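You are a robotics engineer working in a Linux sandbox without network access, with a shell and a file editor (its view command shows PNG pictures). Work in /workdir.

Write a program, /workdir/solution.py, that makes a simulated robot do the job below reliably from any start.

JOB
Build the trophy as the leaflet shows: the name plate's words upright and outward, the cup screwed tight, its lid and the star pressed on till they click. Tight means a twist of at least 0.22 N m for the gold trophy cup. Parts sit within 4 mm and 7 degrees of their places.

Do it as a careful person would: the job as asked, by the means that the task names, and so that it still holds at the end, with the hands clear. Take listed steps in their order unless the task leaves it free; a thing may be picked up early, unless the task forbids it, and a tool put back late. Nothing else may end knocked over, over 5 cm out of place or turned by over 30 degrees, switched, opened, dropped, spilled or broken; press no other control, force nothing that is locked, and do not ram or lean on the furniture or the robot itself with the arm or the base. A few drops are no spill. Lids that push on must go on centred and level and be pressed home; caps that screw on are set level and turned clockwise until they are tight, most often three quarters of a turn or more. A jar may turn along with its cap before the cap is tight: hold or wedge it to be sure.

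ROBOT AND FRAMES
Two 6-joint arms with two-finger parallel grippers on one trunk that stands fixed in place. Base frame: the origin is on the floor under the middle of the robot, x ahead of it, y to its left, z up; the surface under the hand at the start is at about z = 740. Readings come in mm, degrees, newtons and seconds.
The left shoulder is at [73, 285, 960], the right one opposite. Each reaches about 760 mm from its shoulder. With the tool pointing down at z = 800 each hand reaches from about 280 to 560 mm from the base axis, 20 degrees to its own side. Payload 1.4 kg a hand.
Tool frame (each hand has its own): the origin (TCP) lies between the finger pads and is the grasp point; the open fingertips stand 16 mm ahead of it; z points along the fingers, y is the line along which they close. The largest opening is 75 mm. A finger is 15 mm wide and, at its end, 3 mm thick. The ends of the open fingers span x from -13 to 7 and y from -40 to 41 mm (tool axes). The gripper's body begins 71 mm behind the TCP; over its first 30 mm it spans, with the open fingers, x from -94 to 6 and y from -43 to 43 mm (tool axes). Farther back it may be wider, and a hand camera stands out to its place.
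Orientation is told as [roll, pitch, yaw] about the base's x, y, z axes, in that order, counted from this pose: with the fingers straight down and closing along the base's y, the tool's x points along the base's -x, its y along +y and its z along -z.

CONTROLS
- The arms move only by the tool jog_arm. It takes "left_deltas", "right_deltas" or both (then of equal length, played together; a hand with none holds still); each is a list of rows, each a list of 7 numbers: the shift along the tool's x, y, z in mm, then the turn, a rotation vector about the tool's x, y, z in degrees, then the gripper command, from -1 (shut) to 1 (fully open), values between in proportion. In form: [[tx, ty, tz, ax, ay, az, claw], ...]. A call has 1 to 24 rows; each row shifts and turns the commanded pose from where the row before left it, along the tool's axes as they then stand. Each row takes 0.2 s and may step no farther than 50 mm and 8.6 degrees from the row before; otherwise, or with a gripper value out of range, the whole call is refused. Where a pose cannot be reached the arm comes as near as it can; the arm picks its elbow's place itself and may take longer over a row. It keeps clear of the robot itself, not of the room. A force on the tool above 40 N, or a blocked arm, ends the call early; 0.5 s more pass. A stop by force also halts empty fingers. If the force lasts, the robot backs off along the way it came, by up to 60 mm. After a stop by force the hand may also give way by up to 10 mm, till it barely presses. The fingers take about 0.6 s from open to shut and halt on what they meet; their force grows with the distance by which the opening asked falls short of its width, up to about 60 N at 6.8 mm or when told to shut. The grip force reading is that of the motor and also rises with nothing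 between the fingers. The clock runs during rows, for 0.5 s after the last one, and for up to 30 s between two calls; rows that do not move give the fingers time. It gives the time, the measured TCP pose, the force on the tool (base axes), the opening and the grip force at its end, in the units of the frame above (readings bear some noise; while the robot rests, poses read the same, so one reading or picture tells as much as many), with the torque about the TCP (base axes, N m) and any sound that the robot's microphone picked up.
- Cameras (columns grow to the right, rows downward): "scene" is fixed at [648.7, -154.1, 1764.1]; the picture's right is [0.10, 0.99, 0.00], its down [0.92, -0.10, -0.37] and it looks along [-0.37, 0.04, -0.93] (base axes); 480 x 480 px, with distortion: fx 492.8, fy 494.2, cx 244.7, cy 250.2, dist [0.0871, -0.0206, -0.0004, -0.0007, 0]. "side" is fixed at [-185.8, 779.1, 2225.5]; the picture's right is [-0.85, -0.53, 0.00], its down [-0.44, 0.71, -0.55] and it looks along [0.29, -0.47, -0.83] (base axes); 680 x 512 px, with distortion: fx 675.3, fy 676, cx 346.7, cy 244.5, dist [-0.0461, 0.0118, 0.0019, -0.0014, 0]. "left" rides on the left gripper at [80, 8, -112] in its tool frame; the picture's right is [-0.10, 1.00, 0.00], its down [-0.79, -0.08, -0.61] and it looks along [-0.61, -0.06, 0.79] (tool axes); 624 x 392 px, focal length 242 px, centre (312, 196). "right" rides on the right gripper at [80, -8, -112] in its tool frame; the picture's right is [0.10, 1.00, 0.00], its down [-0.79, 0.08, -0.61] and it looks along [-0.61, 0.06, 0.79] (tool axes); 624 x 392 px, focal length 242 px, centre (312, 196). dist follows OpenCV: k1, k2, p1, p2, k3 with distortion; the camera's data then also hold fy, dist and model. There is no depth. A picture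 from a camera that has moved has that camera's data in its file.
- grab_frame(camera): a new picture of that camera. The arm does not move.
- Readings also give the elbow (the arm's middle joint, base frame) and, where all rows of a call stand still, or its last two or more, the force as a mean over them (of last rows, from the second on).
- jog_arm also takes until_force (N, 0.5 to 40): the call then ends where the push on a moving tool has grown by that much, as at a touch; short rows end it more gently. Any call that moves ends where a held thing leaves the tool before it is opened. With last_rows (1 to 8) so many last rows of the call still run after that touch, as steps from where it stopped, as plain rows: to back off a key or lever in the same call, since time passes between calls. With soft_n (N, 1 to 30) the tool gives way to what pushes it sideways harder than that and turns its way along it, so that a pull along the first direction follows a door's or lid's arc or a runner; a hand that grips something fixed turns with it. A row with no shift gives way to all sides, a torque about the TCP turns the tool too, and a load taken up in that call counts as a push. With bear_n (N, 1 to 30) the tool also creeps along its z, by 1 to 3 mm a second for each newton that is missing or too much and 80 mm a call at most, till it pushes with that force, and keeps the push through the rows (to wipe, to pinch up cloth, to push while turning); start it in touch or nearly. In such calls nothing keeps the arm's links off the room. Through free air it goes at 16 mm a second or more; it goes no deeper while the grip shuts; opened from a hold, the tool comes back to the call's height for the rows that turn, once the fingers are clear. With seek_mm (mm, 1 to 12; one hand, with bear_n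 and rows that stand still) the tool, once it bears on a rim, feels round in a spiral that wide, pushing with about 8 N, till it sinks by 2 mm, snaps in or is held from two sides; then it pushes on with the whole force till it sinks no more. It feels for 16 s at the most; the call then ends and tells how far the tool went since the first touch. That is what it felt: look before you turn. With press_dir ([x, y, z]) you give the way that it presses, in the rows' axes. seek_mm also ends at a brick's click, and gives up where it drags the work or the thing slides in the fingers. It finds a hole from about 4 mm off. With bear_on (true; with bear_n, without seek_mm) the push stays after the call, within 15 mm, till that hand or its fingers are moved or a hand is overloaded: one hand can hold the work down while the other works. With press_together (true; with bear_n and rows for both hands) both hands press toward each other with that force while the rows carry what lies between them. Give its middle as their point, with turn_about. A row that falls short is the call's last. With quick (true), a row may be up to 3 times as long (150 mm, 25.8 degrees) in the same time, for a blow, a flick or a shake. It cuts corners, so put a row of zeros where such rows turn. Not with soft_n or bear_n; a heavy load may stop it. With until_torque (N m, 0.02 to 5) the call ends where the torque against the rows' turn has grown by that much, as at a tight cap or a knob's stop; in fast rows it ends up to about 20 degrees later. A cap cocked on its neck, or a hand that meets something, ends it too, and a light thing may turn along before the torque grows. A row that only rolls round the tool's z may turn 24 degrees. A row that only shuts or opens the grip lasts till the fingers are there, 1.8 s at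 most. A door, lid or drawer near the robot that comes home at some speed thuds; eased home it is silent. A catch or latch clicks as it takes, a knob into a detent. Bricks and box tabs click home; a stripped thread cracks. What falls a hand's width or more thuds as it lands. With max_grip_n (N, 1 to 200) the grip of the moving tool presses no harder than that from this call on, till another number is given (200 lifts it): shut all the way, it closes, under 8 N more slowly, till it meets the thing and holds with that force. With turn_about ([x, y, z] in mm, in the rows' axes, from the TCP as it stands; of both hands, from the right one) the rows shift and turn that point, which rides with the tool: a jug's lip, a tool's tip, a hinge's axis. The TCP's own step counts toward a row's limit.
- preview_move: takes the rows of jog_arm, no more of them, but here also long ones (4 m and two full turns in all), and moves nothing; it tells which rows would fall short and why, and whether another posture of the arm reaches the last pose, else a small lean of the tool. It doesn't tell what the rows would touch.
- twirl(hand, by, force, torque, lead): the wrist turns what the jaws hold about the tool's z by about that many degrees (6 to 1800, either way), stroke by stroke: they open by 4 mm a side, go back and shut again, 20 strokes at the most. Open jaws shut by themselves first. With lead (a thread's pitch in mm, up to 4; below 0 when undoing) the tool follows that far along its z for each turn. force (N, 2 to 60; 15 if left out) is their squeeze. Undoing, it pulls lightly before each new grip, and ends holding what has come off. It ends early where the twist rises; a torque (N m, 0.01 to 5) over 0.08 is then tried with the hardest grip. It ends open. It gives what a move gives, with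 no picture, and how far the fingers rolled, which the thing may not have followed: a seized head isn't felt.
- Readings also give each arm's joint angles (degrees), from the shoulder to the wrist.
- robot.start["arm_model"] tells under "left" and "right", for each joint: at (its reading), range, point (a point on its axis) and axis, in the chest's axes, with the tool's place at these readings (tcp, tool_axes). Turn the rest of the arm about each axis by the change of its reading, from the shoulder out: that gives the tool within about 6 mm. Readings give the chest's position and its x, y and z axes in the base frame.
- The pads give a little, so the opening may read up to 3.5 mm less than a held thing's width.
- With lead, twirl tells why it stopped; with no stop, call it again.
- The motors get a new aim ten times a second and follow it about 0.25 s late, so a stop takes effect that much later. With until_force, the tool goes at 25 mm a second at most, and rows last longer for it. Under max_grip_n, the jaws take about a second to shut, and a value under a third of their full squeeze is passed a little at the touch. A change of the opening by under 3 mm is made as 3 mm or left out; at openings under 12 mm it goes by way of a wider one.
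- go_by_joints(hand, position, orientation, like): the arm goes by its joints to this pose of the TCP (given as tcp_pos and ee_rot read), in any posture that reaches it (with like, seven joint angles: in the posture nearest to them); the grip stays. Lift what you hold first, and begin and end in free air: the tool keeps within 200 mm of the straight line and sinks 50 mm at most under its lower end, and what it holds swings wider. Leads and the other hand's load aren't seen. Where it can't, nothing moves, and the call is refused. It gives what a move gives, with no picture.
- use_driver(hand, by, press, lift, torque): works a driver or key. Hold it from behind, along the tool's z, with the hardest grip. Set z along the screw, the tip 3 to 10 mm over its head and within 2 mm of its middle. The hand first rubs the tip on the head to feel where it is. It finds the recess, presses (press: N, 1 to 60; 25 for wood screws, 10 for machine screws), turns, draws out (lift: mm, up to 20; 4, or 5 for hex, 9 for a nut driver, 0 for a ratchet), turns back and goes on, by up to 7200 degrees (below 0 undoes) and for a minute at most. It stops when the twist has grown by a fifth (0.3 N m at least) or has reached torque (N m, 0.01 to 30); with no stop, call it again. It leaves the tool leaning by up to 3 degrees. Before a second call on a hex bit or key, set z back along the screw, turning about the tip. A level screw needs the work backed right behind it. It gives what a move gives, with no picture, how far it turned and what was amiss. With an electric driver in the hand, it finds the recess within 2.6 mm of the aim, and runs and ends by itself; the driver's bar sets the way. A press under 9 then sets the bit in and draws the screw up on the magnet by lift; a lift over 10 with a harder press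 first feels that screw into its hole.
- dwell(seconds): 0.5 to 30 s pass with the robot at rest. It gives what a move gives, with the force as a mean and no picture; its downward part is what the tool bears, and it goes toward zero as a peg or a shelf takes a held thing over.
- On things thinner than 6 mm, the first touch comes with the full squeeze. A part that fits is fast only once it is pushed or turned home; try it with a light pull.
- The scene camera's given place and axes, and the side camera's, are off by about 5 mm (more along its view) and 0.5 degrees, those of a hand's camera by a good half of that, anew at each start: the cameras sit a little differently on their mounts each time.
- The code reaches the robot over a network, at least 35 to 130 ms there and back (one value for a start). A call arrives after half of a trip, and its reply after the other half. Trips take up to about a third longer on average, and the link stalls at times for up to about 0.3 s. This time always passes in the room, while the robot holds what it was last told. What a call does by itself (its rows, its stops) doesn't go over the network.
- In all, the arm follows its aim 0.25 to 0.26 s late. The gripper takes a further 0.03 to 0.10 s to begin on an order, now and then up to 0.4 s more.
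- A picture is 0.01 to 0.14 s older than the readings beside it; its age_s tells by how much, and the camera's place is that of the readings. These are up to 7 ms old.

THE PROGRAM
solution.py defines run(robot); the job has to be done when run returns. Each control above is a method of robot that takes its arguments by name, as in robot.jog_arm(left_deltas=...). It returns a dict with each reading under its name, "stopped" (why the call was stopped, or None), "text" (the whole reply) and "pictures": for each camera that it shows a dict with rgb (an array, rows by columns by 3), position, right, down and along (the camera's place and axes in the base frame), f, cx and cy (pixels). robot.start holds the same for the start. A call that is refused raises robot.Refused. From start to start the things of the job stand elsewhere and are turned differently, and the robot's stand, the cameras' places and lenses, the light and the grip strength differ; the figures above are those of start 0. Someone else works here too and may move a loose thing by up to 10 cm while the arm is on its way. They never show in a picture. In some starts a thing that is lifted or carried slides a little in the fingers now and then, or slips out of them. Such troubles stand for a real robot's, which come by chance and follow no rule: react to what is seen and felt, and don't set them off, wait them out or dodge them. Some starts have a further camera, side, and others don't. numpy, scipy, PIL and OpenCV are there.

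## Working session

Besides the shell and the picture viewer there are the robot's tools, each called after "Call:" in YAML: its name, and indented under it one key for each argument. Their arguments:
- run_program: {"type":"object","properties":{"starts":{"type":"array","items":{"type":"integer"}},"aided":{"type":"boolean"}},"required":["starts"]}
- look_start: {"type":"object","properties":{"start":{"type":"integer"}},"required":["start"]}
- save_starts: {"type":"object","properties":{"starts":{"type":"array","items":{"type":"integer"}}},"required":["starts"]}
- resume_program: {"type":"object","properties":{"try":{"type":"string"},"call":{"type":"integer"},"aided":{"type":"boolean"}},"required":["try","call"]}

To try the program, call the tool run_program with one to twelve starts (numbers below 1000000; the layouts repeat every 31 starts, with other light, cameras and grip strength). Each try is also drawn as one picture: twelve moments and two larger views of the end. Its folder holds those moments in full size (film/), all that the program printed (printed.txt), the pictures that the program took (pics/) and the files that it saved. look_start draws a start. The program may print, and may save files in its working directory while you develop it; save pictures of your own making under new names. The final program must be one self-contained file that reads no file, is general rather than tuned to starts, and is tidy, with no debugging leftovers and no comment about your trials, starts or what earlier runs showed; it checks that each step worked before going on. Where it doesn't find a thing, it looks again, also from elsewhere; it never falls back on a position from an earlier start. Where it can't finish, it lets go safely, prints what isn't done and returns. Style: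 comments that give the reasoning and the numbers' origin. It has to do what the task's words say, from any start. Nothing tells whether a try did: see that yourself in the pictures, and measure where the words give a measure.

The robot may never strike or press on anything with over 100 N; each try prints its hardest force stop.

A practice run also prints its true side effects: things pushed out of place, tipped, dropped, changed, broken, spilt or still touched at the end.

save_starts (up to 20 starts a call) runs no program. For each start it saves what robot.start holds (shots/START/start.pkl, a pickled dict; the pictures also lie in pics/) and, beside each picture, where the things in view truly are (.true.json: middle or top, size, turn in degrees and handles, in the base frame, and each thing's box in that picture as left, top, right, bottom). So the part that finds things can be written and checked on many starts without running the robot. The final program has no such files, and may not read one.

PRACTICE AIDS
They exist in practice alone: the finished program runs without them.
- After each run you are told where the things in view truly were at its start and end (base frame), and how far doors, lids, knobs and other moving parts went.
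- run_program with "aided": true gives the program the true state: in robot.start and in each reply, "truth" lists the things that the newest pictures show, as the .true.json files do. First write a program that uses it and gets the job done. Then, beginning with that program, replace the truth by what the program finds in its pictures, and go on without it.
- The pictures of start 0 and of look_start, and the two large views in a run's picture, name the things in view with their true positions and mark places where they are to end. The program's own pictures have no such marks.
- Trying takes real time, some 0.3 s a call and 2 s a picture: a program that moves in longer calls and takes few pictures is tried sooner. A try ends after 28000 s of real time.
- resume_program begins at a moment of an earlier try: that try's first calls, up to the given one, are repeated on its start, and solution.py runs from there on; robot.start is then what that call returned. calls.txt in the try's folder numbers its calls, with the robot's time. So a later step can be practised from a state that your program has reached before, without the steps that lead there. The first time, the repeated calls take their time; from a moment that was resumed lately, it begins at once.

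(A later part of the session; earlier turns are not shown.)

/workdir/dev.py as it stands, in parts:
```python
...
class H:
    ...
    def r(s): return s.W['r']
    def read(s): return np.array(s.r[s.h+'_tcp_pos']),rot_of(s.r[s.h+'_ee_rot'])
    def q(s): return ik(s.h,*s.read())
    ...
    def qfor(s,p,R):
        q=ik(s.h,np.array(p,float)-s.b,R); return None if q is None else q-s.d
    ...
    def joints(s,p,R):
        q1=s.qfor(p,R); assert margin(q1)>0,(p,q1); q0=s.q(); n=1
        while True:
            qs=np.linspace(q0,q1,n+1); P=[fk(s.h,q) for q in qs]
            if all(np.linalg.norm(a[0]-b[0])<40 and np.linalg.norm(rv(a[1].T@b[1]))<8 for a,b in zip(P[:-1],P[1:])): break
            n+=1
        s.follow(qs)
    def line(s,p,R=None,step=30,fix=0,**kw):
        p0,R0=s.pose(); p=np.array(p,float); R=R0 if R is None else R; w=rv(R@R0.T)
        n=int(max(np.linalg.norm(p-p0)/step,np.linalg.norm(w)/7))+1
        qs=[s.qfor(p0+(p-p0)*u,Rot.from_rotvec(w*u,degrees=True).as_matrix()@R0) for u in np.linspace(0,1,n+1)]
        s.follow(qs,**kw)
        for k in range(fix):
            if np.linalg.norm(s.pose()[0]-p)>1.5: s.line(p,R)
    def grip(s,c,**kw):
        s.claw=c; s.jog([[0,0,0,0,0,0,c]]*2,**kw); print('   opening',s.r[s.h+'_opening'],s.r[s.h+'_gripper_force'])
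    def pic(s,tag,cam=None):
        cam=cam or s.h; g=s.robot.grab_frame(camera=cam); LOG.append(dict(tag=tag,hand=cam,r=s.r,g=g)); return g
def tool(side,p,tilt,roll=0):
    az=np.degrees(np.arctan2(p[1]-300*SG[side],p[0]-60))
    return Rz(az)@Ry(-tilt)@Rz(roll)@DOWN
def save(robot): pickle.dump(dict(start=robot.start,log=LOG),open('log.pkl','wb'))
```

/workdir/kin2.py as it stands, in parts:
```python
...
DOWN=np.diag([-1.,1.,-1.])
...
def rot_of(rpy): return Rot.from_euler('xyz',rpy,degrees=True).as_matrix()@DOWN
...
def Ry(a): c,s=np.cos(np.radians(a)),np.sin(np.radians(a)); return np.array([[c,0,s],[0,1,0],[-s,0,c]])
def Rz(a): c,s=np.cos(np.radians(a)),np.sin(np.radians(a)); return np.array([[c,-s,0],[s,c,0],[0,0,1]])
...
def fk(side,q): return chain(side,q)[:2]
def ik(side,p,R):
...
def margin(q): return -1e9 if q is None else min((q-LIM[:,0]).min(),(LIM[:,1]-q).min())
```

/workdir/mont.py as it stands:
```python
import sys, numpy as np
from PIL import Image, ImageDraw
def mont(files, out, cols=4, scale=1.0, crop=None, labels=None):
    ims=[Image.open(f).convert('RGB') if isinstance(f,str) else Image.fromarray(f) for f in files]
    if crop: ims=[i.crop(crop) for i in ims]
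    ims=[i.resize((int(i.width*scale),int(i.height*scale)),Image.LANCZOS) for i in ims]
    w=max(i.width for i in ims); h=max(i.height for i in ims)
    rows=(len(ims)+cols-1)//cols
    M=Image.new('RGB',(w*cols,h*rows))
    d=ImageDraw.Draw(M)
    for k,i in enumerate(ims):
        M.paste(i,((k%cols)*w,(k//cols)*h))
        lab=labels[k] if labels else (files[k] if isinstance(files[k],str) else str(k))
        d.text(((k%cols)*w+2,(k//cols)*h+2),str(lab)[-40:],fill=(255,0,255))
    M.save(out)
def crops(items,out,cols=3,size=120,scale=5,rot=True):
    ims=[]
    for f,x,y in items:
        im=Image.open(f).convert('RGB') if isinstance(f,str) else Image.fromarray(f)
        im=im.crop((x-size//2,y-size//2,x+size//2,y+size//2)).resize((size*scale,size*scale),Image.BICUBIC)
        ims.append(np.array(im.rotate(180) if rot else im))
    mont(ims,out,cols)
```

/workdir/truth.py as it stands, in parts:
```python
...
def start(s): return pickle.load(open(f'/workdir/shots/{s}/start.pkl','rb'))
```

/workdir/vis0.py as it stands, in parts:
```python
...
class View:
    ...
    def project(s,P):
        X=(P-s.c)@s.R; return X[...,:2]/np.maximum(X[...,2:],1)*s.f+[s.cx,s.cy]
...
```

View /workdir/tmp/a.png

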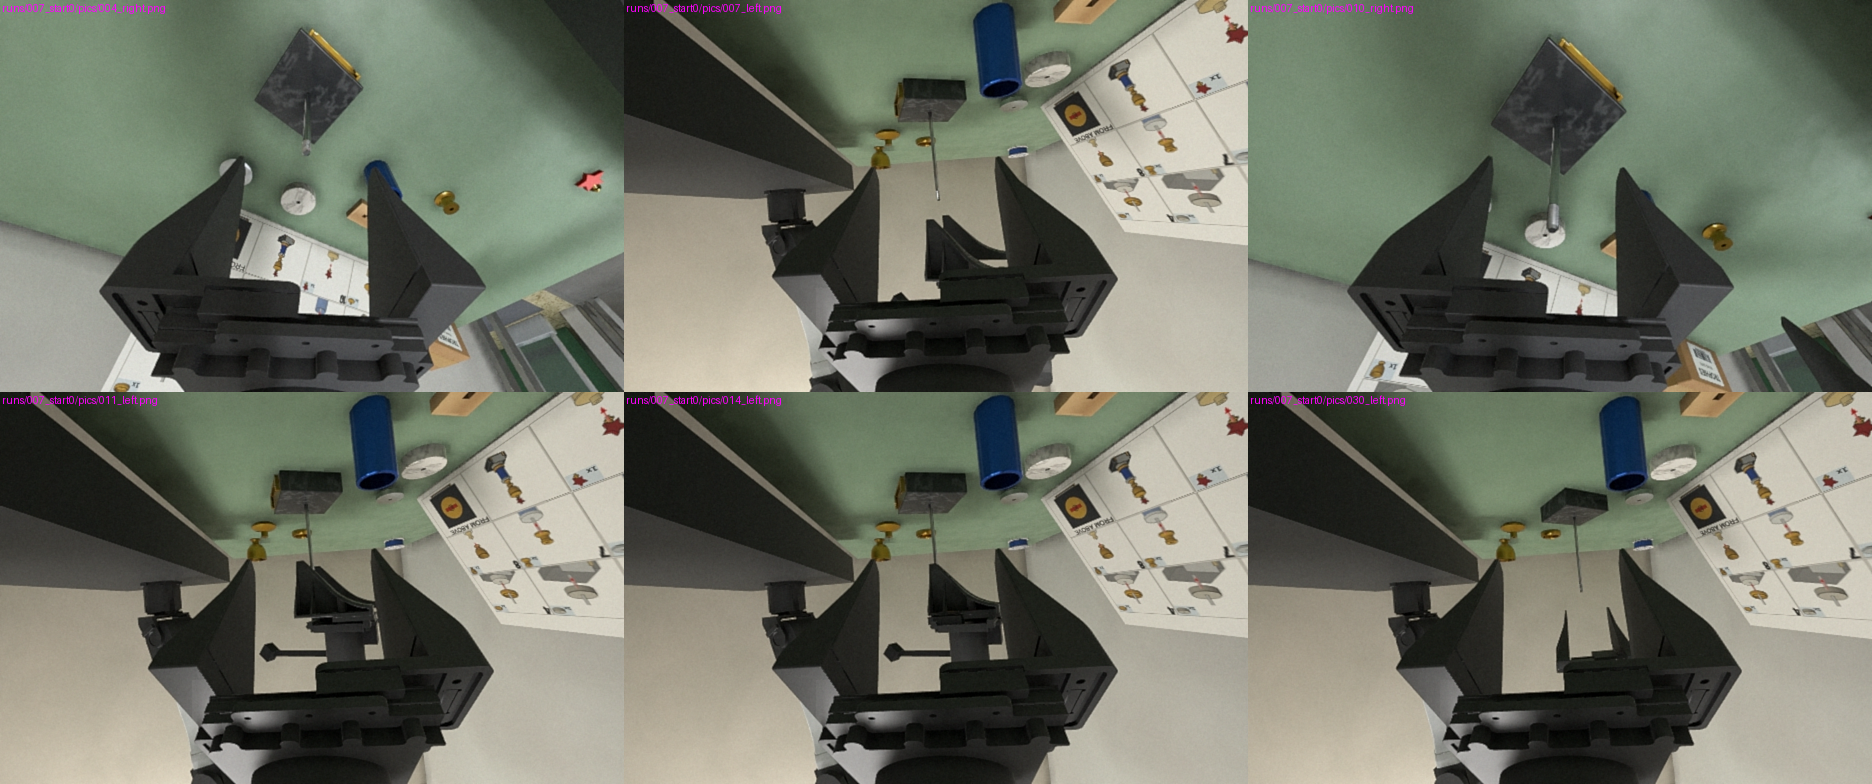

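```bash
cd /workdir
cat > ex5.py <<'E'
def watch(O,X,d,at=(40,0,55),along=None):
    d=np.array(d,float); d/=np.linalg.norm(d); at=np.array(at,float); u=at-[80,0,-112]; u/=np.linalg.norm(u); best=(-1e8,)
    R0=Rot.align_vectors([d],[u])[0].as_matrix()
    for a in range(0,360,10):
        R=Rot.from_rotvec(d*a,degrees=True).as_matrix()@R0; p=X-R@at; q=O.qfor(p,R)
        m=margin(q)
        if q is not None: m=min(m,q[2]-30,20)-abs(q[5])/20
        if m>best[0]: best=(m,p,R)
    print('watch',best[0],best[1]); O.joints(best[1],best[2]); O.line(best[1],best[2],fix=1)
def run(robot):
    W={'r':robot.start}; L=H(robot,'left',W); R=H(robot,'right',W)
    T={t['name']:t for t in robot.start['truth']}
    try:
        L.joints([330,250,1020],tool('left',[330,250],30))
        X=np.array([400.,-90,960])
        for roll in [0,90,-90]:
            R.joints(X,Rz(roll+20)@DOWN)
            watch(L,X+[0,0,70],[0.34,-.94,0],(45,0,130)); L.pic('hand')
        L.joints([330,250,1020],tool('left',[330,250],30))
        for n,z,tilt in [('gold trophy cup',788,0),('gold cup lid',762,0),('gold column dish',759,0),('silver column top',759,5),('white marble drum',760,10),('blue column',795,0)]:
            c=np.array(T[n]['centre']); Rr=tool('right',c,tilt); c[2]=z
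            R.joints([c[0],c[1],930],Rz(0)@tool('right',c,20)); R.line(c+[0,0,50],Rr,fix=1); R.pic(n); R.line(c,Rr,fix=2); R.pic(n); R.grip(-1); R.pic(n)
            R.line(c+[0,0,60],Rr); R.line([c[0],c[1],990],tool('right',c,25))
            X=np.array([420.,-60,1000]); R.joints(X,Rz(20)@Ry(-20)@DOWN); R.pic(n+' held')
            watch(L,X+[0,0,-10],[0.34,-.94,0]); L.pic(n+' side')
            watch(L,X+[0,0,-10],[0.1,-.8,.6]); L.pic(n+' below')
            L.joints([330,250,1020],tool('left',[330,250],30))
            R.joints([c[0],c[1],990],tool('right',c,25)); R.line(c+[0,0,50],Rr,fix=1); R.line(c+[0,0,1],Rr,fix=1); R.grip(1); R.line(c+[0,0,60],Rr); R.line([c[0],c[1],960],tool('right',c,20))
    finally: save(robot)
E
cat kin2.py dev.py ex5.py > solution.py
```

```text
(no output)
```

Call:
run_program:
  starts: [0]
  aided: true

```text
start 0: the program crashed; ended at 42 s after 32 calls; force stops 0; side effects: tr cup is still touched; picture: runs/008_start0/film.png
truly, at the start (base frame, mm): trophy base middle [336.0, -165.0, 824.0], turned -98.0 degrees; silver name plate middle [467.0, 98.0, 763.0], turned -94.0 degrees; white marble drum middle [492.0, -93.0, 749.0], turned -76.0 degrees; gold column dish middle [357.0, -427.0, 746.0], turned -138.0 degrees; blue column middle [388.0, -14.0, 775.0], turned -54.0 degrees; silver column top middle [494.0, -198.0, 748.0], turned 39.0 degrees; gold cup stem middle [370.0, 119.0, 754.0], turned 31.0 degrees; gold trophy cup middle [231.0, -478.0, 769.0], turned -164.0 degrees; gold cup lid middle [263.0, -345.0, 755.0], turned -144.0 degrees; red star middle [226.0, 285.0, 746.0], turned -9.0 degrees; parts stand middle [466.0, 73.0, 747.0], turned -94.0 degrees; leaflet middle [663.0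, -20.0, 873.0], turned -90.0 degrees
truly, at the end (base frame, mm): trophy base middle [336.0, -165.0, 824.0], turned -98.0 degrees; silver name plate middle [467.0, 98.0, 763.0], turned -94.0 degrees; white marble drum middle [492.0, -93.0, 749.0], turned -76.0 degrees; gold column dish middle [357.0, -427.0, 746.0], turned -138.0 degrees; blue column middle [388.0, -14.0, 775.0], turned -54.0 degrees; silver column top middle [494.0, -198.0, 748.0], turned 39.0 degrees; gold cup stem middle [370.0, 119.0, 754.0], turned 31.0 degrees; gold trophy cup middle [417.0, -84.0, 982.0], turned -99.0 degrees; gold cup lid middle [263.0, -345.0, 755.0], turned -144.0 degrees; red star middle [226.0, 285.0, 746.0], turned -9.0 degrees; parts stand middle [466.0, 73.0, 747.0], turned -94.0 degrees; leaflet middle [663.0, -20.0, 873.0], turned -90.0 degrees
watch 19.817077921258196 [ 370.7   29.4 1091.8]
watch 19.817077921258196 [ 370.7   29.4 1091.8]
watch 19.817077921258196 [ 370.7   29.4 1091.8]
   opening 53.8 58.4
watch 19.811932404406047 [ 418.9  -13.4 1039.5]
watch -30.58130788658792 [ 403.2    4.3 1004.5]
Traceback (most recent call last):
  File "solution.py", line 108, in run
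    watch(L,X+[0,0,-10],[0.1,-.8,.6]); L.pic(n+' below')
    ~~~~~^^^^^^^^^^^^^^^^^^^^^^^^^^^^
  File "solution.py", line 91, in watch
    print('watch',best[0],best[1]); O.joints(best[1],best[2]); O.line(best[1],best[2],fix=1)
                                    ~~~~~~~~^^^^^^^^^^^^^^^^^
  File "solution.py", line 62, in joints
    q1=s.qfor(p,R); assert margin(q1)>0,(p,q1); q0=s.q(); n=1
                           ^^^^^^^^^^^^
AssertionError: (array([ 403.2,    4.3, 1004.5]), array([  21.2,   42.1,  128.7, -117.3,   37.1,   25.6]))
```

```bash
cd /workdir; python3 - <<'E'
s=open('ex5.py').read()
s=s.replace("            watch(L,X+[0,0,-10],[0.1,-.8,.6]); L.pic(n+' below')\n","            R.joints(X+[0,-30,10],Rz(75)@Ry(-55)@DOWN); L.pic(n+' below')\n")
s=s.replace("watch(L,X+[0,0,-10],[0.34,-.94,0])","watch(L,X+[0,0,-10],[0.34,-.94,0],(50,0,55))")
s=s.replace("        for roll in [0,90,-90]:","        for roll in []:")
open('ex5.py','w').write(s)
E
cat kin2.py dev.py ex5.py > solution.py; python3 -c "
from mont import *
import glob
f=sorted(glob.glob('runs/008_start0/pics/*left.png'))[1:]
mont(f[:4],'tmp/a.png',2,2.0,crop=(130,0,500,300))
"
```

```text
(no output)
```

Call:
run_program:
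  starts: [0]
  aided: true

```text
start 0: the program ran to its end; ended at 201 s after 171 calls; force stops 0; side effects: none; picture: runs/009_start0/film.png
truly, at the start (base frame, mm): trophy base middle [336.0, -165.0, 824.0], turned -98.0 degrees; silver name plate middle [467.0, 98.0, 763.0], turned -94.0 degrees; white marble drum middle [492.0, -93.0, 749.0], turned -76.0 degrees; gold column dish middle [357.0, -427.0, 746.0], turned -138.0 degrees; blue column middle [388.0, -14.0, 775.0], turned -54.0 degrees; silver column top middle [494.0, -198.0, 748.0], turned 39.0 degrees; gold cup stem middle [370.0, 119.0, 754.0], turned 31.0 degrees; gold trophy cup middle [231.0, -478.0, 769.0], turned -164.0 degrees; gold cup lid middle [263.0, -345.0, 755.0], turned -144.0 degrees; red star middle [226.0, 285.0, 746.0], turned -9.0 degrees; parts stand middle [466.0, 73.0, 747.0], turned -94.0 degrees; leaflet middle [663.0, -20.0, 873.0], turned -90.0 degrees
truly, at the end (base frame, mm): trophy base middle [336.0, -165.0, 824.0], turned -98.0 degrees; silver name plate middle [467.0, 98.0, 763.0], turned -94.0 degrees; white marble drum middle [491.0, -91.0, 749.0], turned -78.0 degrees; gold column dish middle [357.0, -425.0, 746.0], turned -138.0 degrees; blue column middle [386.0, -13.0, 775.0], turned -54.0 degrees; silver column top middle [492.0, -197.0, 748.0], turned 39.0 degrees; gold cup stem middle [370.0, 119.0, 754.0], turned 31.0 degrees; gold trophy cup middle [235.0, -476.0, 769.0], turned -165.0 degrees; gold cup lid middle [272.0, -344.0, 755.0], turned -140.0 degrees; red star middle [226.0, 285.0, 746.0], turned -9.0 degrees; parts stand middle [466.0, 73.0, 747.0], turned -94.0 degrees; leaflet middle [663.0, -20.0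, 873.0], turned -90.0 degrees
   opening 53.8 59.9
watch 19.94876938642894 [ 414.2  -13.9 1048. ]
   opening 74.9 0.1
   opening 53.6 60.3
watch 19.94876938642894 [ 414.2  -13.9 1048. ]
   opening 74.5 0.1
   opening 52.4 59.9
watch 19.94876938642894 [ 414.2  -13.9 1048. ]
   opening 75.0 0.1
   opening 46.5 60.0
watch 19.94876938642894 [ 414.2  -13.9 1048. ]
   opening 74.7 0.0
   opening 53.8 60.1
watch 19.94876938642894 [ 414.2  -13.9 1048. ]
   opening 74.9 0.0
   opening 38.8 60.5
watch 19.94876938642894 [ 414.2  -13.9 1048. ]
   opening 74.9 0.0
```

View /workdir/tmp/a.png

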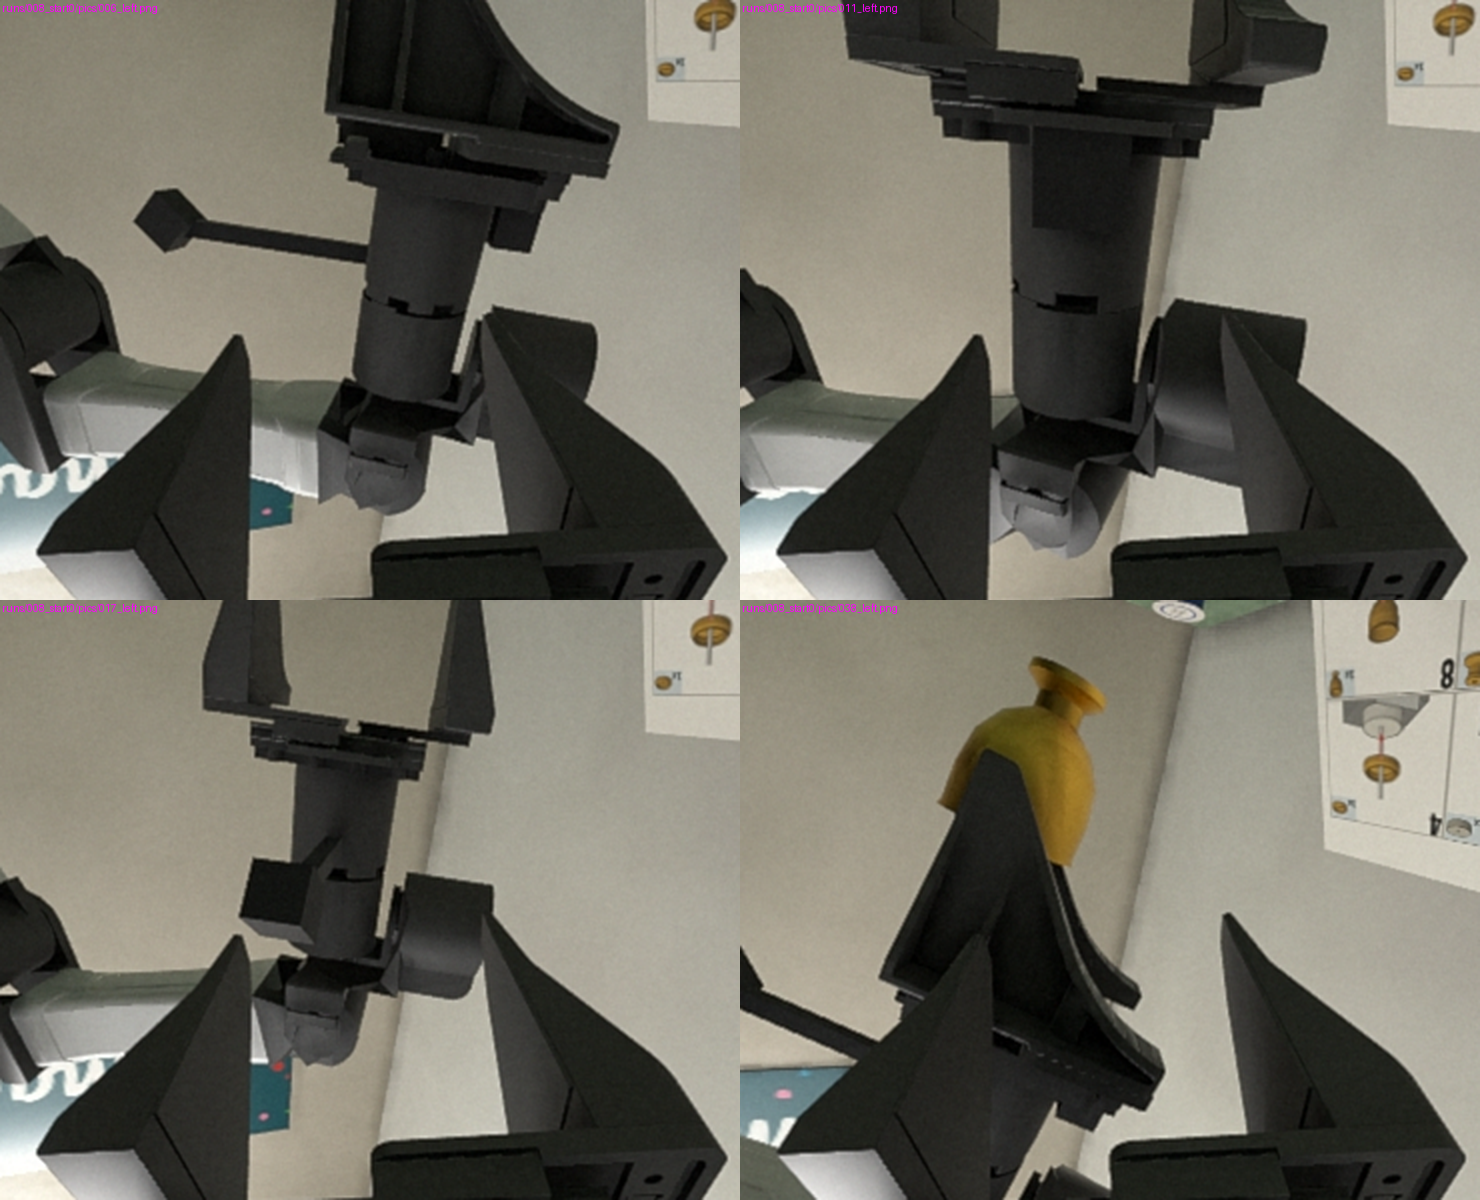

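```bash
cd /workdir; cat > tmp/v.py <<'E'
import pickle,sys
sys.path.insert(0,'/workdir')
from vis0 import *
from mont import *
CAL={'left':(np.array([0.45,0.45,0.74,-4.45,1.16,-0.93]),np.array([-15.7,-0.25,11.0])),'right':(np.array([-0.71,0.53,-1.93,7.19,-0.27,-1.69]),np.array([21.9,1.3,-10.1]))}
def tp(r,h):
    q=ik(h,np.array(r[h+'_tcp_pos']),rot_of(r[h+'_ee_rot'])); p,R=fk(h,q+CAL[h][0]); return p+CAL[h][1],R
def tv(e):
    h=e['hand']; v=View(e['g']['pictures'][h]); r=e['r']; p0=np.array(r[h+'_tcp_pos']); R0=rot_of(r[h+'_ee_rot']); p,R=tp(r,h)
    v.c=p+R@R0.T@(v.c-p0); v.R=R@R0.T@v.R; return v
def unwarp(v,X,up,half=45,ppm=5):
    # virtual camera looking straight at X
    d=X-v.c; D=np.linalg.norm(d); d/=D; r=np.cross(d,up); r/=np.linalg.norm(r); dn=np.cross(d,r)
    g=(np.arange(2*half*ppm)+.5)/ppm-half; P=X+g[None,:,None]*r+g[:,None,None]*dn
    uv=v.project(P).astype(np.float32); im=cv2.remap(v.rgb,uv[...,0],uv[...,1],cv2.INTER_CUBIC)
    return im
if __name__=='__main__':
  L=pickle.load(open('/workdir/runs/009_start0/log.pkl','rb'))['log']; ims=[]
  for e in L:
    if e['tag'].endswith(('side','below','held')):
        v=tv(e); p,R=tp(e['r'],'right'); ims.append(unwarp(v,p+R@[0,0,12 if 'cup' not in e['tag'] else 18],-R[:,2],42,4))
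  ims=[ims[3*i+j] for j in range(3) for i in range(6)]
  mont(ims,'/workdir/tmp/a.png',6)
E
python3 tmp/v.py
```

```text
(no output)
```

View /workdir/tmp/a.png

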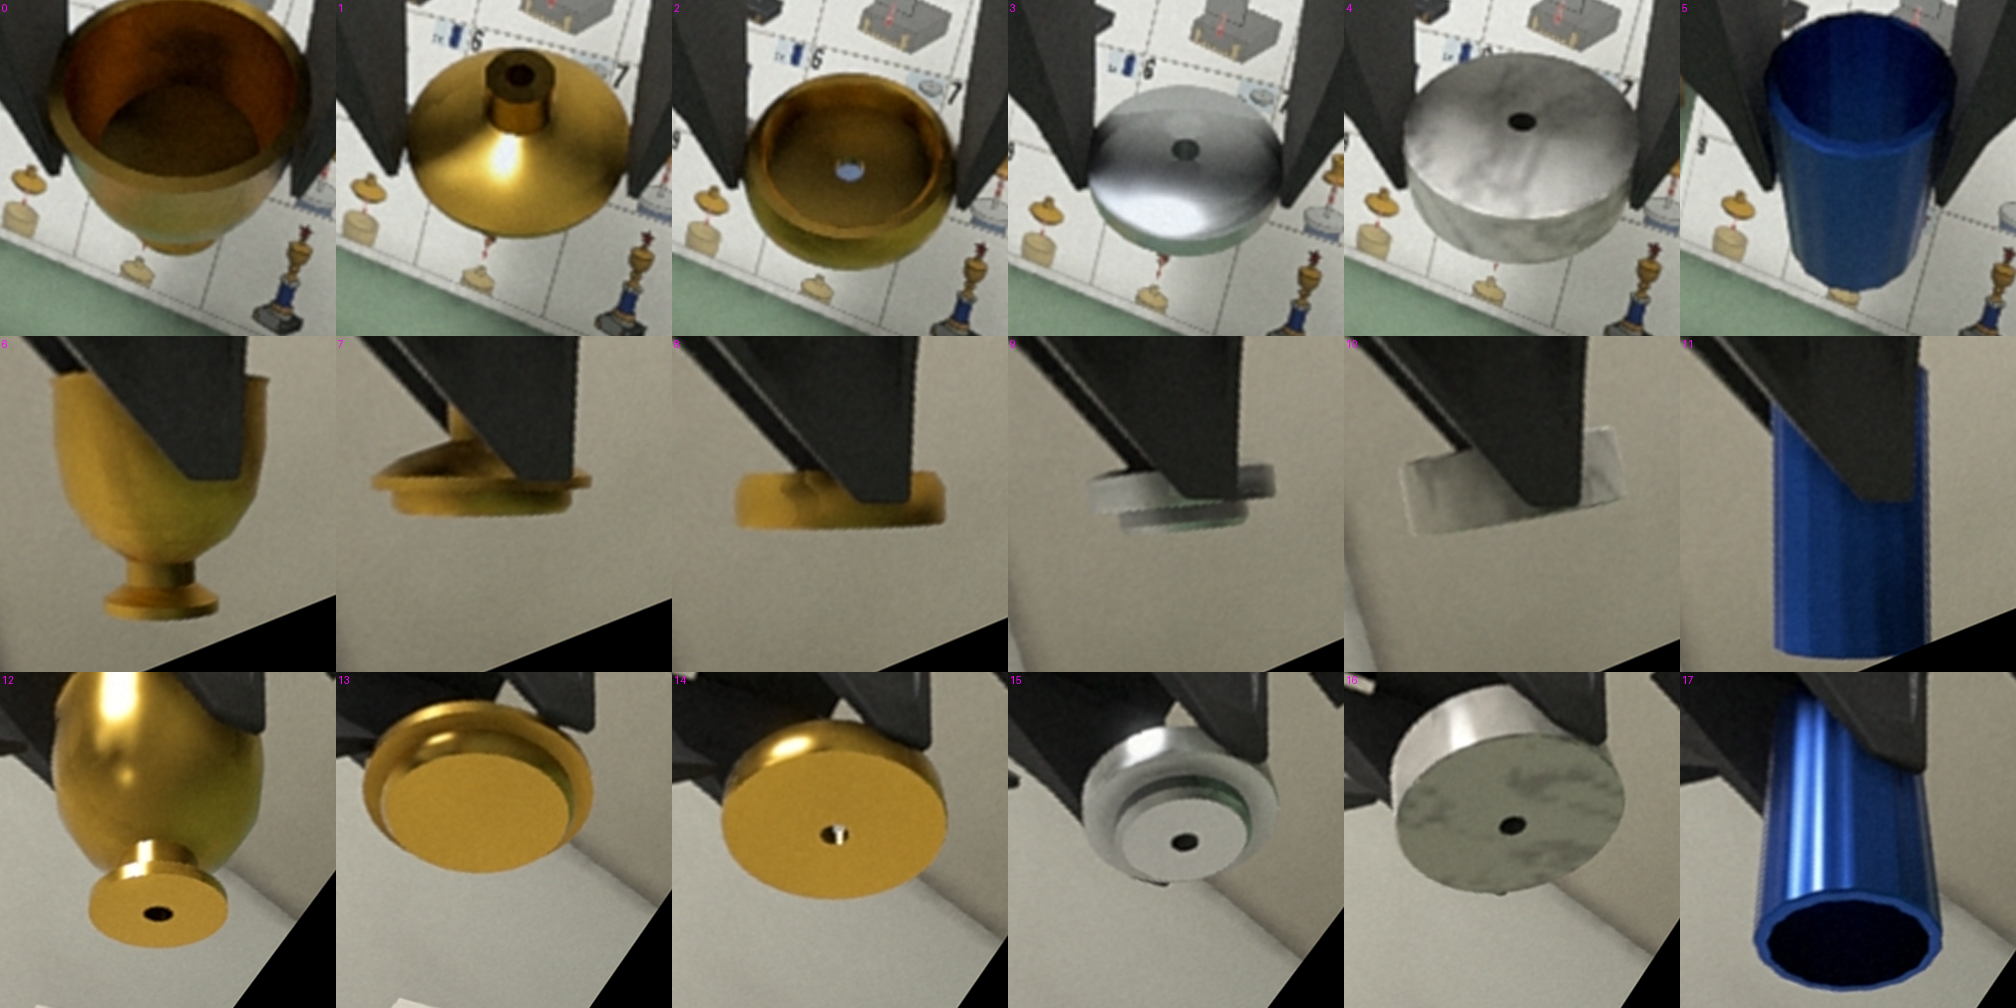

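```bash
cd /workdir; cat > ex6.py <<'E'
def watch(O,X,d,at=(40,0,55)):
    d=np.array(d,float); d/=np.linalg.norm(d); at=np.array(at,float); u=at-[80,0,-112]; u/=np.linalg.norm(u); best=(-1e8,)
    R0=Rot.align_vectors([d],[u])[0].as_matrix()
    for a in range(0,360,10):
        R=Rot.from_rotvec(d*a,degrees=True).as_matrix()@R0; p=X-R@at; q=O.qfor(p,R)
        m=margin(q)
        if q is not None: m=min(m,q[2]-30,20)-abs(q[5])/20
        if m>best[0]: best=(m,p,R)
    print('watch',best[0],best[1]); O.joints(best[1],best[2]); O.line(best[1],best[2],fix=1)
def run(robot):
    W={'r':robot.start}; L=H(robot,'left',W); R=H(robot,'right',W)
    T={t['name']:t for t in robot.start['truth']}
    try:
        L.joints([330,250,1020],tool('left',[330,250],30))
        R.joints([470,-130,930],Rz(10)@Ry(-30)@DOWN); R.pic('leaflet')
        b=np.array([336.,-165,0])+Rz(-98)@[0,2.5,0]
        # rod tip from close by: tip in front of the camera
        Rr=tool('right',b,40); X=b+[0,0,905]; at=np.array([45,0,-50.])
        R.joints(X-Rr@at+[0,0,60],Rr); R.line(X-Rr@at,Rr,fix=1); R.pic('rodtip'); R.line(X-Rr@at+[0,0,60],Rr)
        R.joints([300,-330,980],tool('right',[300,-330],10))
        # holder from the front and from above
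        n=Rz(-98)@[0,-1,0]
        for tilt,off,z,side in [(10,10,850,30),(25,20,815,0),(-10,25,830,-30)]:
            Rr=Rz(-8)@Ry(-tilt)@DOWN; p=b+n*(45+off)+[0,side,z]
            try: R.joints(p+[-20,0,100],Rr); R.line(p,Rr); R.pic('holder'); R.line(p+[-20,0,100],Rr)
            except Exception as e: print(e)
        R.joints([330,-280,1020],tool('right',[330,-280],30))
        for n,z,Rr,dp in [('gold cup stem',768,tool('left',[370,119],0),0),('silver name plate',782,Rz(86)@DOWN,0),('red star',756.5,Rz(81-90)@DOWN,0)]:
            c=np.array(T[n]['centre']); c[2]=z
            if 'star' in n: Rr=Rz(81)@DOWN; c+=Rz(-9)@[0,8,0]*-1
            L.joints([c[0],c[1],930],Rr); L.line(c+[0,0,50],Rr,fix=1); L.pic(n); L.line(c+[0,0,8],Rr,fix=2); L.line(c,Rr,fix=2); L.pic(n); L.grip(-1); L.pic(n)
            L.line(c+[0,0,60],Rr); L.line([c[0],c[1],940],Rr)
            X=np.array([420.,60,1000]); L.joints(X,Rz(-20)@Ry(-20)@DOWN); L.pic(n+' held')
            watch(R,X+[0,0,-10],[0.34,.94,0],(55,0,25)); R.pic(n+' side')
            L.joints(X+[0,30,10],Rz(-75)@Ry(-55)@DOWN); g=R.pic(n+' below'); print([t for t in g['truth'] if t['name']==n])
            R.joints([330,-280,1020],tool('right',[330,-280],30))
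            L.joints([c[0],c[1],940],Rr); L.line(c+[0,0,50],Rr,fix=1); L.line(c+[0,0,20],Rr,fix=2);  L.line(c+[0,0,1],Rr,fix=1); L.grip(1); L.line(c+[0,0,60],Rr); L.line([c[0],c[1],940],Rr)
    finally: save(robot)
E
cat kin2.py dev.py ex6.py > solution.py
cat > tmp/v2.py <<'E'
from v import *
def grid(im,half,ppm):
    im=im.copy()
    for k in range(-half//5*5,half+1,5):
        x=int((k+half)*ppm)
        if 0<=x<im.shape[0]:
            c=(255,0,255) if k%10==0 else (0,255,255)
            im[::4,x]=c; im[x,::4]=c
    return im
if __name__=='__main__':
  L=pickle.load(open('/workdir/runs/009_start0/log.pkl','rb'))['log']; ims=[]
  for e in L:
    if e['tag'].endswith(('side',)) and 'blue' not in e['tag']:
        v=tv(e); p,R=tp(e['r'],'right'); ims.append(grid(unwarp(v,p+R@[0,0,12 if 'y cup' not in e['tag'] else 18],-R[:,2],35,9),35,9))
  mont(ims[:3]+ims[3:4],'/workdir/tmp/a.png',2)
E
cd tmp; python3 v2.py
```

```text
(no output)
```

Call:
run_program:
  starts: [0]
  aided: true

```text
start 0: the program ran to its end; ended at 137 s after 115 calls; force stops 3, the hardest at 57 N; side effects: none; picture: runs/010_start0/film.png
truly, at the start (base frame, mm): trophy base middle [336.0, -165.0, 824.0], turned -98.0 degrees; silver name plate middle [467.0, 98.0, 763.0], turned -94.0 degrees; white marble drum middle [492.0, -93.0, 749.0], turned -76.0 degrees; gold column dish middle [357.0, -427.0, 746.0], turned -138.0 degrees; blue column middle [388.0, -14.0, 775.0], turned -54.0 degrees; silver column top middle [494.0, -198.0, 748.0], turned 39.0 degrees; gold cup stem middle [370.0, 119.0, 754.0], turned 31.0 degrees; gold trophy cup middle [231.0, -478.0, 769.0], turned -164.0 degrees; gold cup lid middle [263.0, -345.0, 755.0], turned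 -144.0 degrees; red star middle [226.0, 285.0, 746.0], turned -9.0 degrees; parts stand middle [466.0, 73.0, 747.0], turned -94.0 degrees; leaflet middle [663.0, -20.0, 873.0], turned -90.0 degrees
truly, at the end (base frame, mm): trophy base middle [336.0, -165.0, 824.0], turned -98.0 degrees; silver name plate middle [497.0, 297.0, 741.0], turned -97.0 degrees; white marble drum middle [492.0, -93.0, 749.0], turned -76.0 degrees; gold column dish middle [357.0, -427.0, 746.0], turned -138.0 degrees; blue column middle [388.0, -14.0, 775.0], turned -54.0 degrees; silver column top middle [494.0, -198.0, 748.0], turned 39.0 degrees; gold cup stem middle [369.0, 122.0, 754.0], turned 36.0 degrees; gold trophy cup middle [231.0, -478.0, 769.0], turned -164.0 degrees; gold cup lid middle [263.0, -345.0, 755.0], turned -144.0 degrees; red star middle [201.0, 348.0, 746.0], turned -99.0 degrees; parts stand middle [465.0, 73.0, 747.0], turned -94.0 degrees; leaflet middle [663.0, -20.0, 873.0], turned -90.0 degrees
   STOP stopped in row 4 (right hand): the force on the tool passed its limit at 40 N (the readings are from after the stop); the commanded pose is now the measured one [0.6, 0.2, 0.7]
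   opening 21.1 60.1
watch 19.83074443120648 [ 424.4   42.7 1047.7]
[{'name': 'gold cup stem', 'centre': [434.0, 43.0, 1002.0], 'size': [32.0, 32.0, 28.0], 'yaw': 4.0, 'tilt': 63, 'foot_top_z': [977.0, 1027.0]}]
   opening 74.7 0.0
   opening 1.3 60.0
   STOP stopped in row 7 (left hand): the held thing left the tool; the commanded pose is now the measured one [-2.7, 1.3, -1.1]
watch 19.83074443120648 [ 424.4   42.7 1047.7]
[{'name': 'silver name plate', 'centre': [497.0, 297.0, 741.0], 'size': [62.0, 2.0, 38.0], 'yaw': -97.0, 'tilt': 90, 'foot_top_z': [740.0, 742.0]}]
   opening 75.0 0.1
   STOP stopped in row 1 (left hand): the force on the tool passed its limit at 52 N (the readings are from after the stop); the commanded pose is now the measured one [-2.1, 1.4, 8.9]
   opening 60.8 0.0
watch 19.83074443120648 [ 424.4   42.7 1047.7]
[{'name': 'red star', 'centre': [443.0, 35.0, 1008.0], 'size': [36.0, 14.0, 49.0], 'yaw': -172.0, 'tilt': 158, 'foot_top_z': [981.0, 1035.0]}]
   STOP stopped in row 5 (left hand): the held thing left the tool; the commanded pose is now the measured one [-0.8, 0.1, 0.8]
   STOP stopped in row 1 (left hand): the force on the tool passed its limit at 57 N (the readings are from after the stop); the commanded pose is now the measured one [-0.7, -0.4, 1.2]
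   opening 74.5 0.1
```

View /workdir/tmp/a.png

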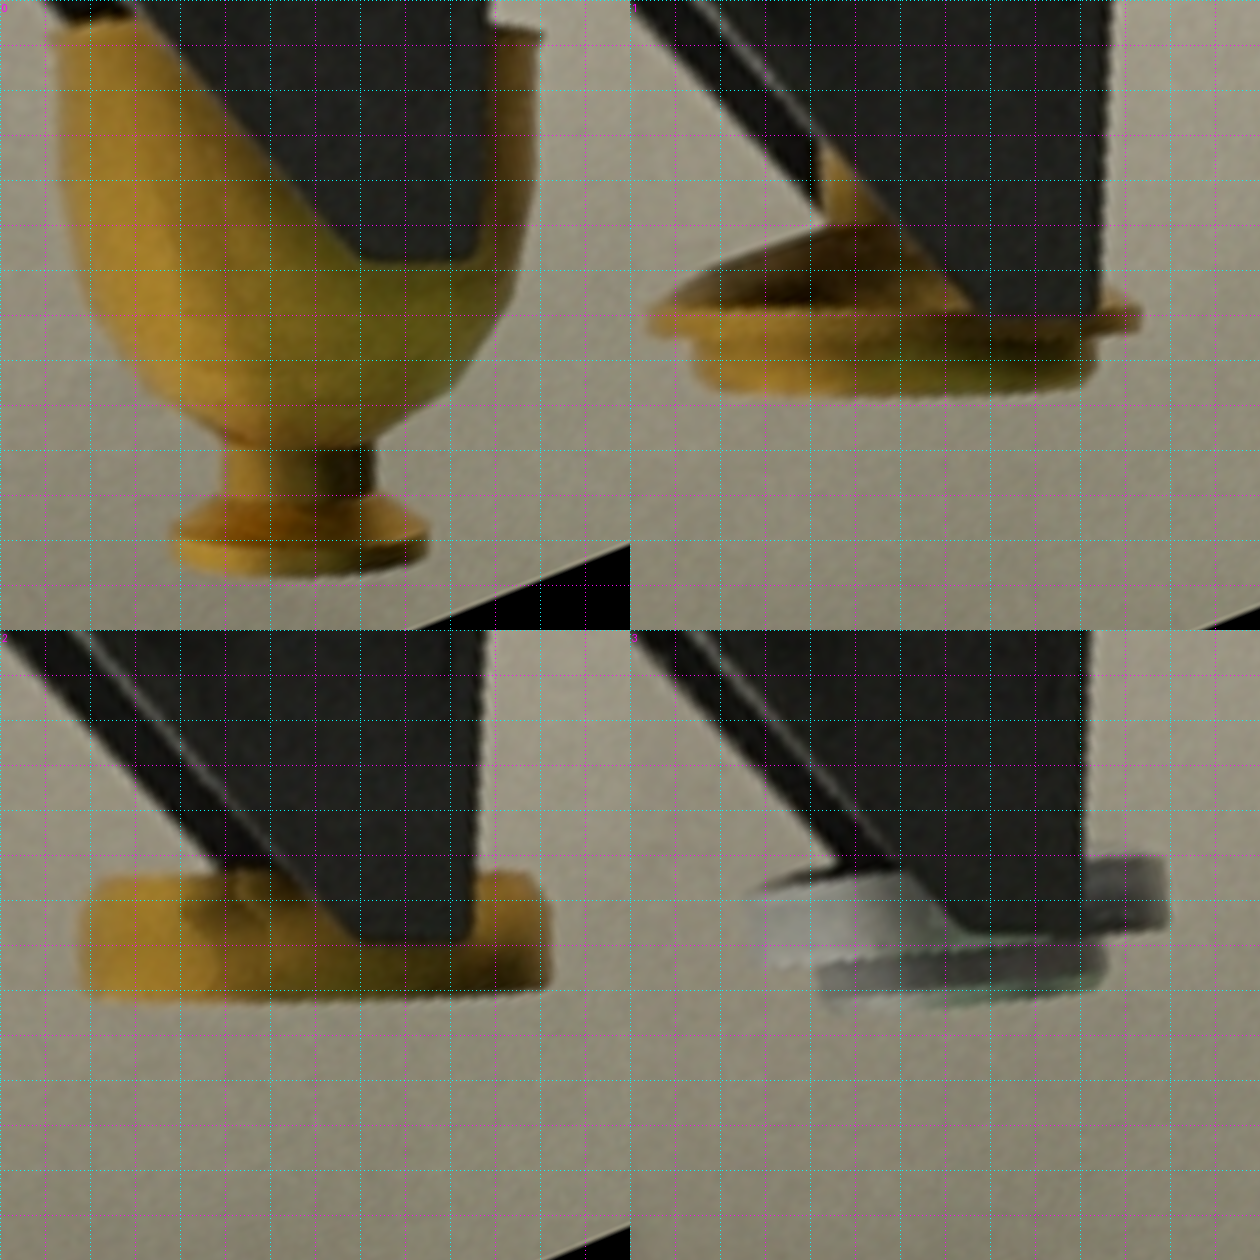

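```bash
cd /workdir/tmp; cat > v3.py <<'E'
from v2 import *
L=pickle.load(open('/workdir/runs/010_start0/log.pkl','rb'))['log']
for i,e in enumerate(L):
    h='left' if i>4 else 'right'
    print(i,e['tag'],e['hand'],tp(e['r'],h)[0].round(1),e['r'][h+'_opening'],[(t['centre'],t['yaw'],t['tilt']) for t in e['g']['truth'] if t['name'] in e['tag']])
im=lambda i:np.ascontiguousarray(L[i]['g']['pictures'][L[i]['hand']]['rgb'][::-1,::-1])
mont([im(i)[100:392,130:500] for i in range(len(L)) if i in (0,1,2,3,4,11,12,13,17,18,19,20)],'a.png',4,1.3)
E
python3 v3.py
```

```text
0 leaflet right [ 465.9 -133.7  932.2] 75.0 [([663.0, -20.0, 873.0], -90.0, 0)]
1 rodtip right [ 397.2 -135.5  893. ] 75.0 []
2 holder right [ 285.7 -125.3  850.7] 75.0 []
3 holder right [ 277.5 -154.4  818.2] 75.0 []
4 holder right [ 272.5 -180.5  852.6] 75.0 []
5 gold cup stem left [370.4 117.6 818.6] 75.0 [([370.0, 119.0, 754.0], 31.0, 0)]
6 gold cup stem left [369.6 119.7 767.1] 75.0 [([370.0, 119.0, 754.0], 31.0, 0)]
7 gold cup stem left [370.2 118.9 766.5] 21.1 [([369.0, 121.0, 754.0], 38.0, 0)]
8 gold cup stem held left [ 419.2   59.2 1004.8] 21.1 [([417.0, 60.0, 991.0], 50.0, 20)]
9 gold cup stem side right [ 401.1   98.9 1003. ] 21.1 [([399.0, 105.0, 990.0], 48.0, 14)]
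10 gold cup stem below right [ 433.6   50.  1014.2] 21.1 [([434.0, 43.0, 1002.0], 4.0, 63)]
11 silver name plate left [467.1  97.6 831.2] 74.7 [([467.0, 98.0, 763.0], -94.0, 2)]
12 silver name plate left [466.9  98.  778.8] 74.7 [([467.0, 98.0, 763.0], -94.0, 2)]
13 silver name plate left [467.6  97.9 779.5] 1.3 [([470.0, 98.0, 763.0], -94.0, 1)]
14 silver name plate held left [437.2  72.1 971.1] 0.0 [([510.0, 255.0, 777.0], -125.0, 42)]
15 silver name plate side right [436.6  72.8 970.9] 0.0 [([497.0, 297.0, 741.0], -97.0, 90)]
16 silver name plate below right [ 420.3   88.  1006.1] 0.0 [([497.0, 297.0, 741.0], -97.0, 90)]
17 red star left [224.1 276.  806. ] 75.0 [([226.0, 285.0, 746.0], -9.0, 95)]
18 red star left [223.4 277.  760.1] 75.0 [([226.0, 285.0, 746.0], -9.0, 95)]
19 red star left [213.1 277.1 763.1] 60.8 [([230.0, 286.0, 746.0], -6.0, 95)]
20 red star held left [ 416.2   63.2 1008.1] 34.8 [([429.0, 59.0, 998.0], -116.0, 115)]
21 red star side right [ 396.8   98.4 1005.5] 34.6 [([409.0, 98.0, 993.0], -115.0, 107)]
22 red star below right [ 441.1   52.  1007.6] 34.8 [([443.0, 35.0, 1008.0], -172.0, 158)]
```

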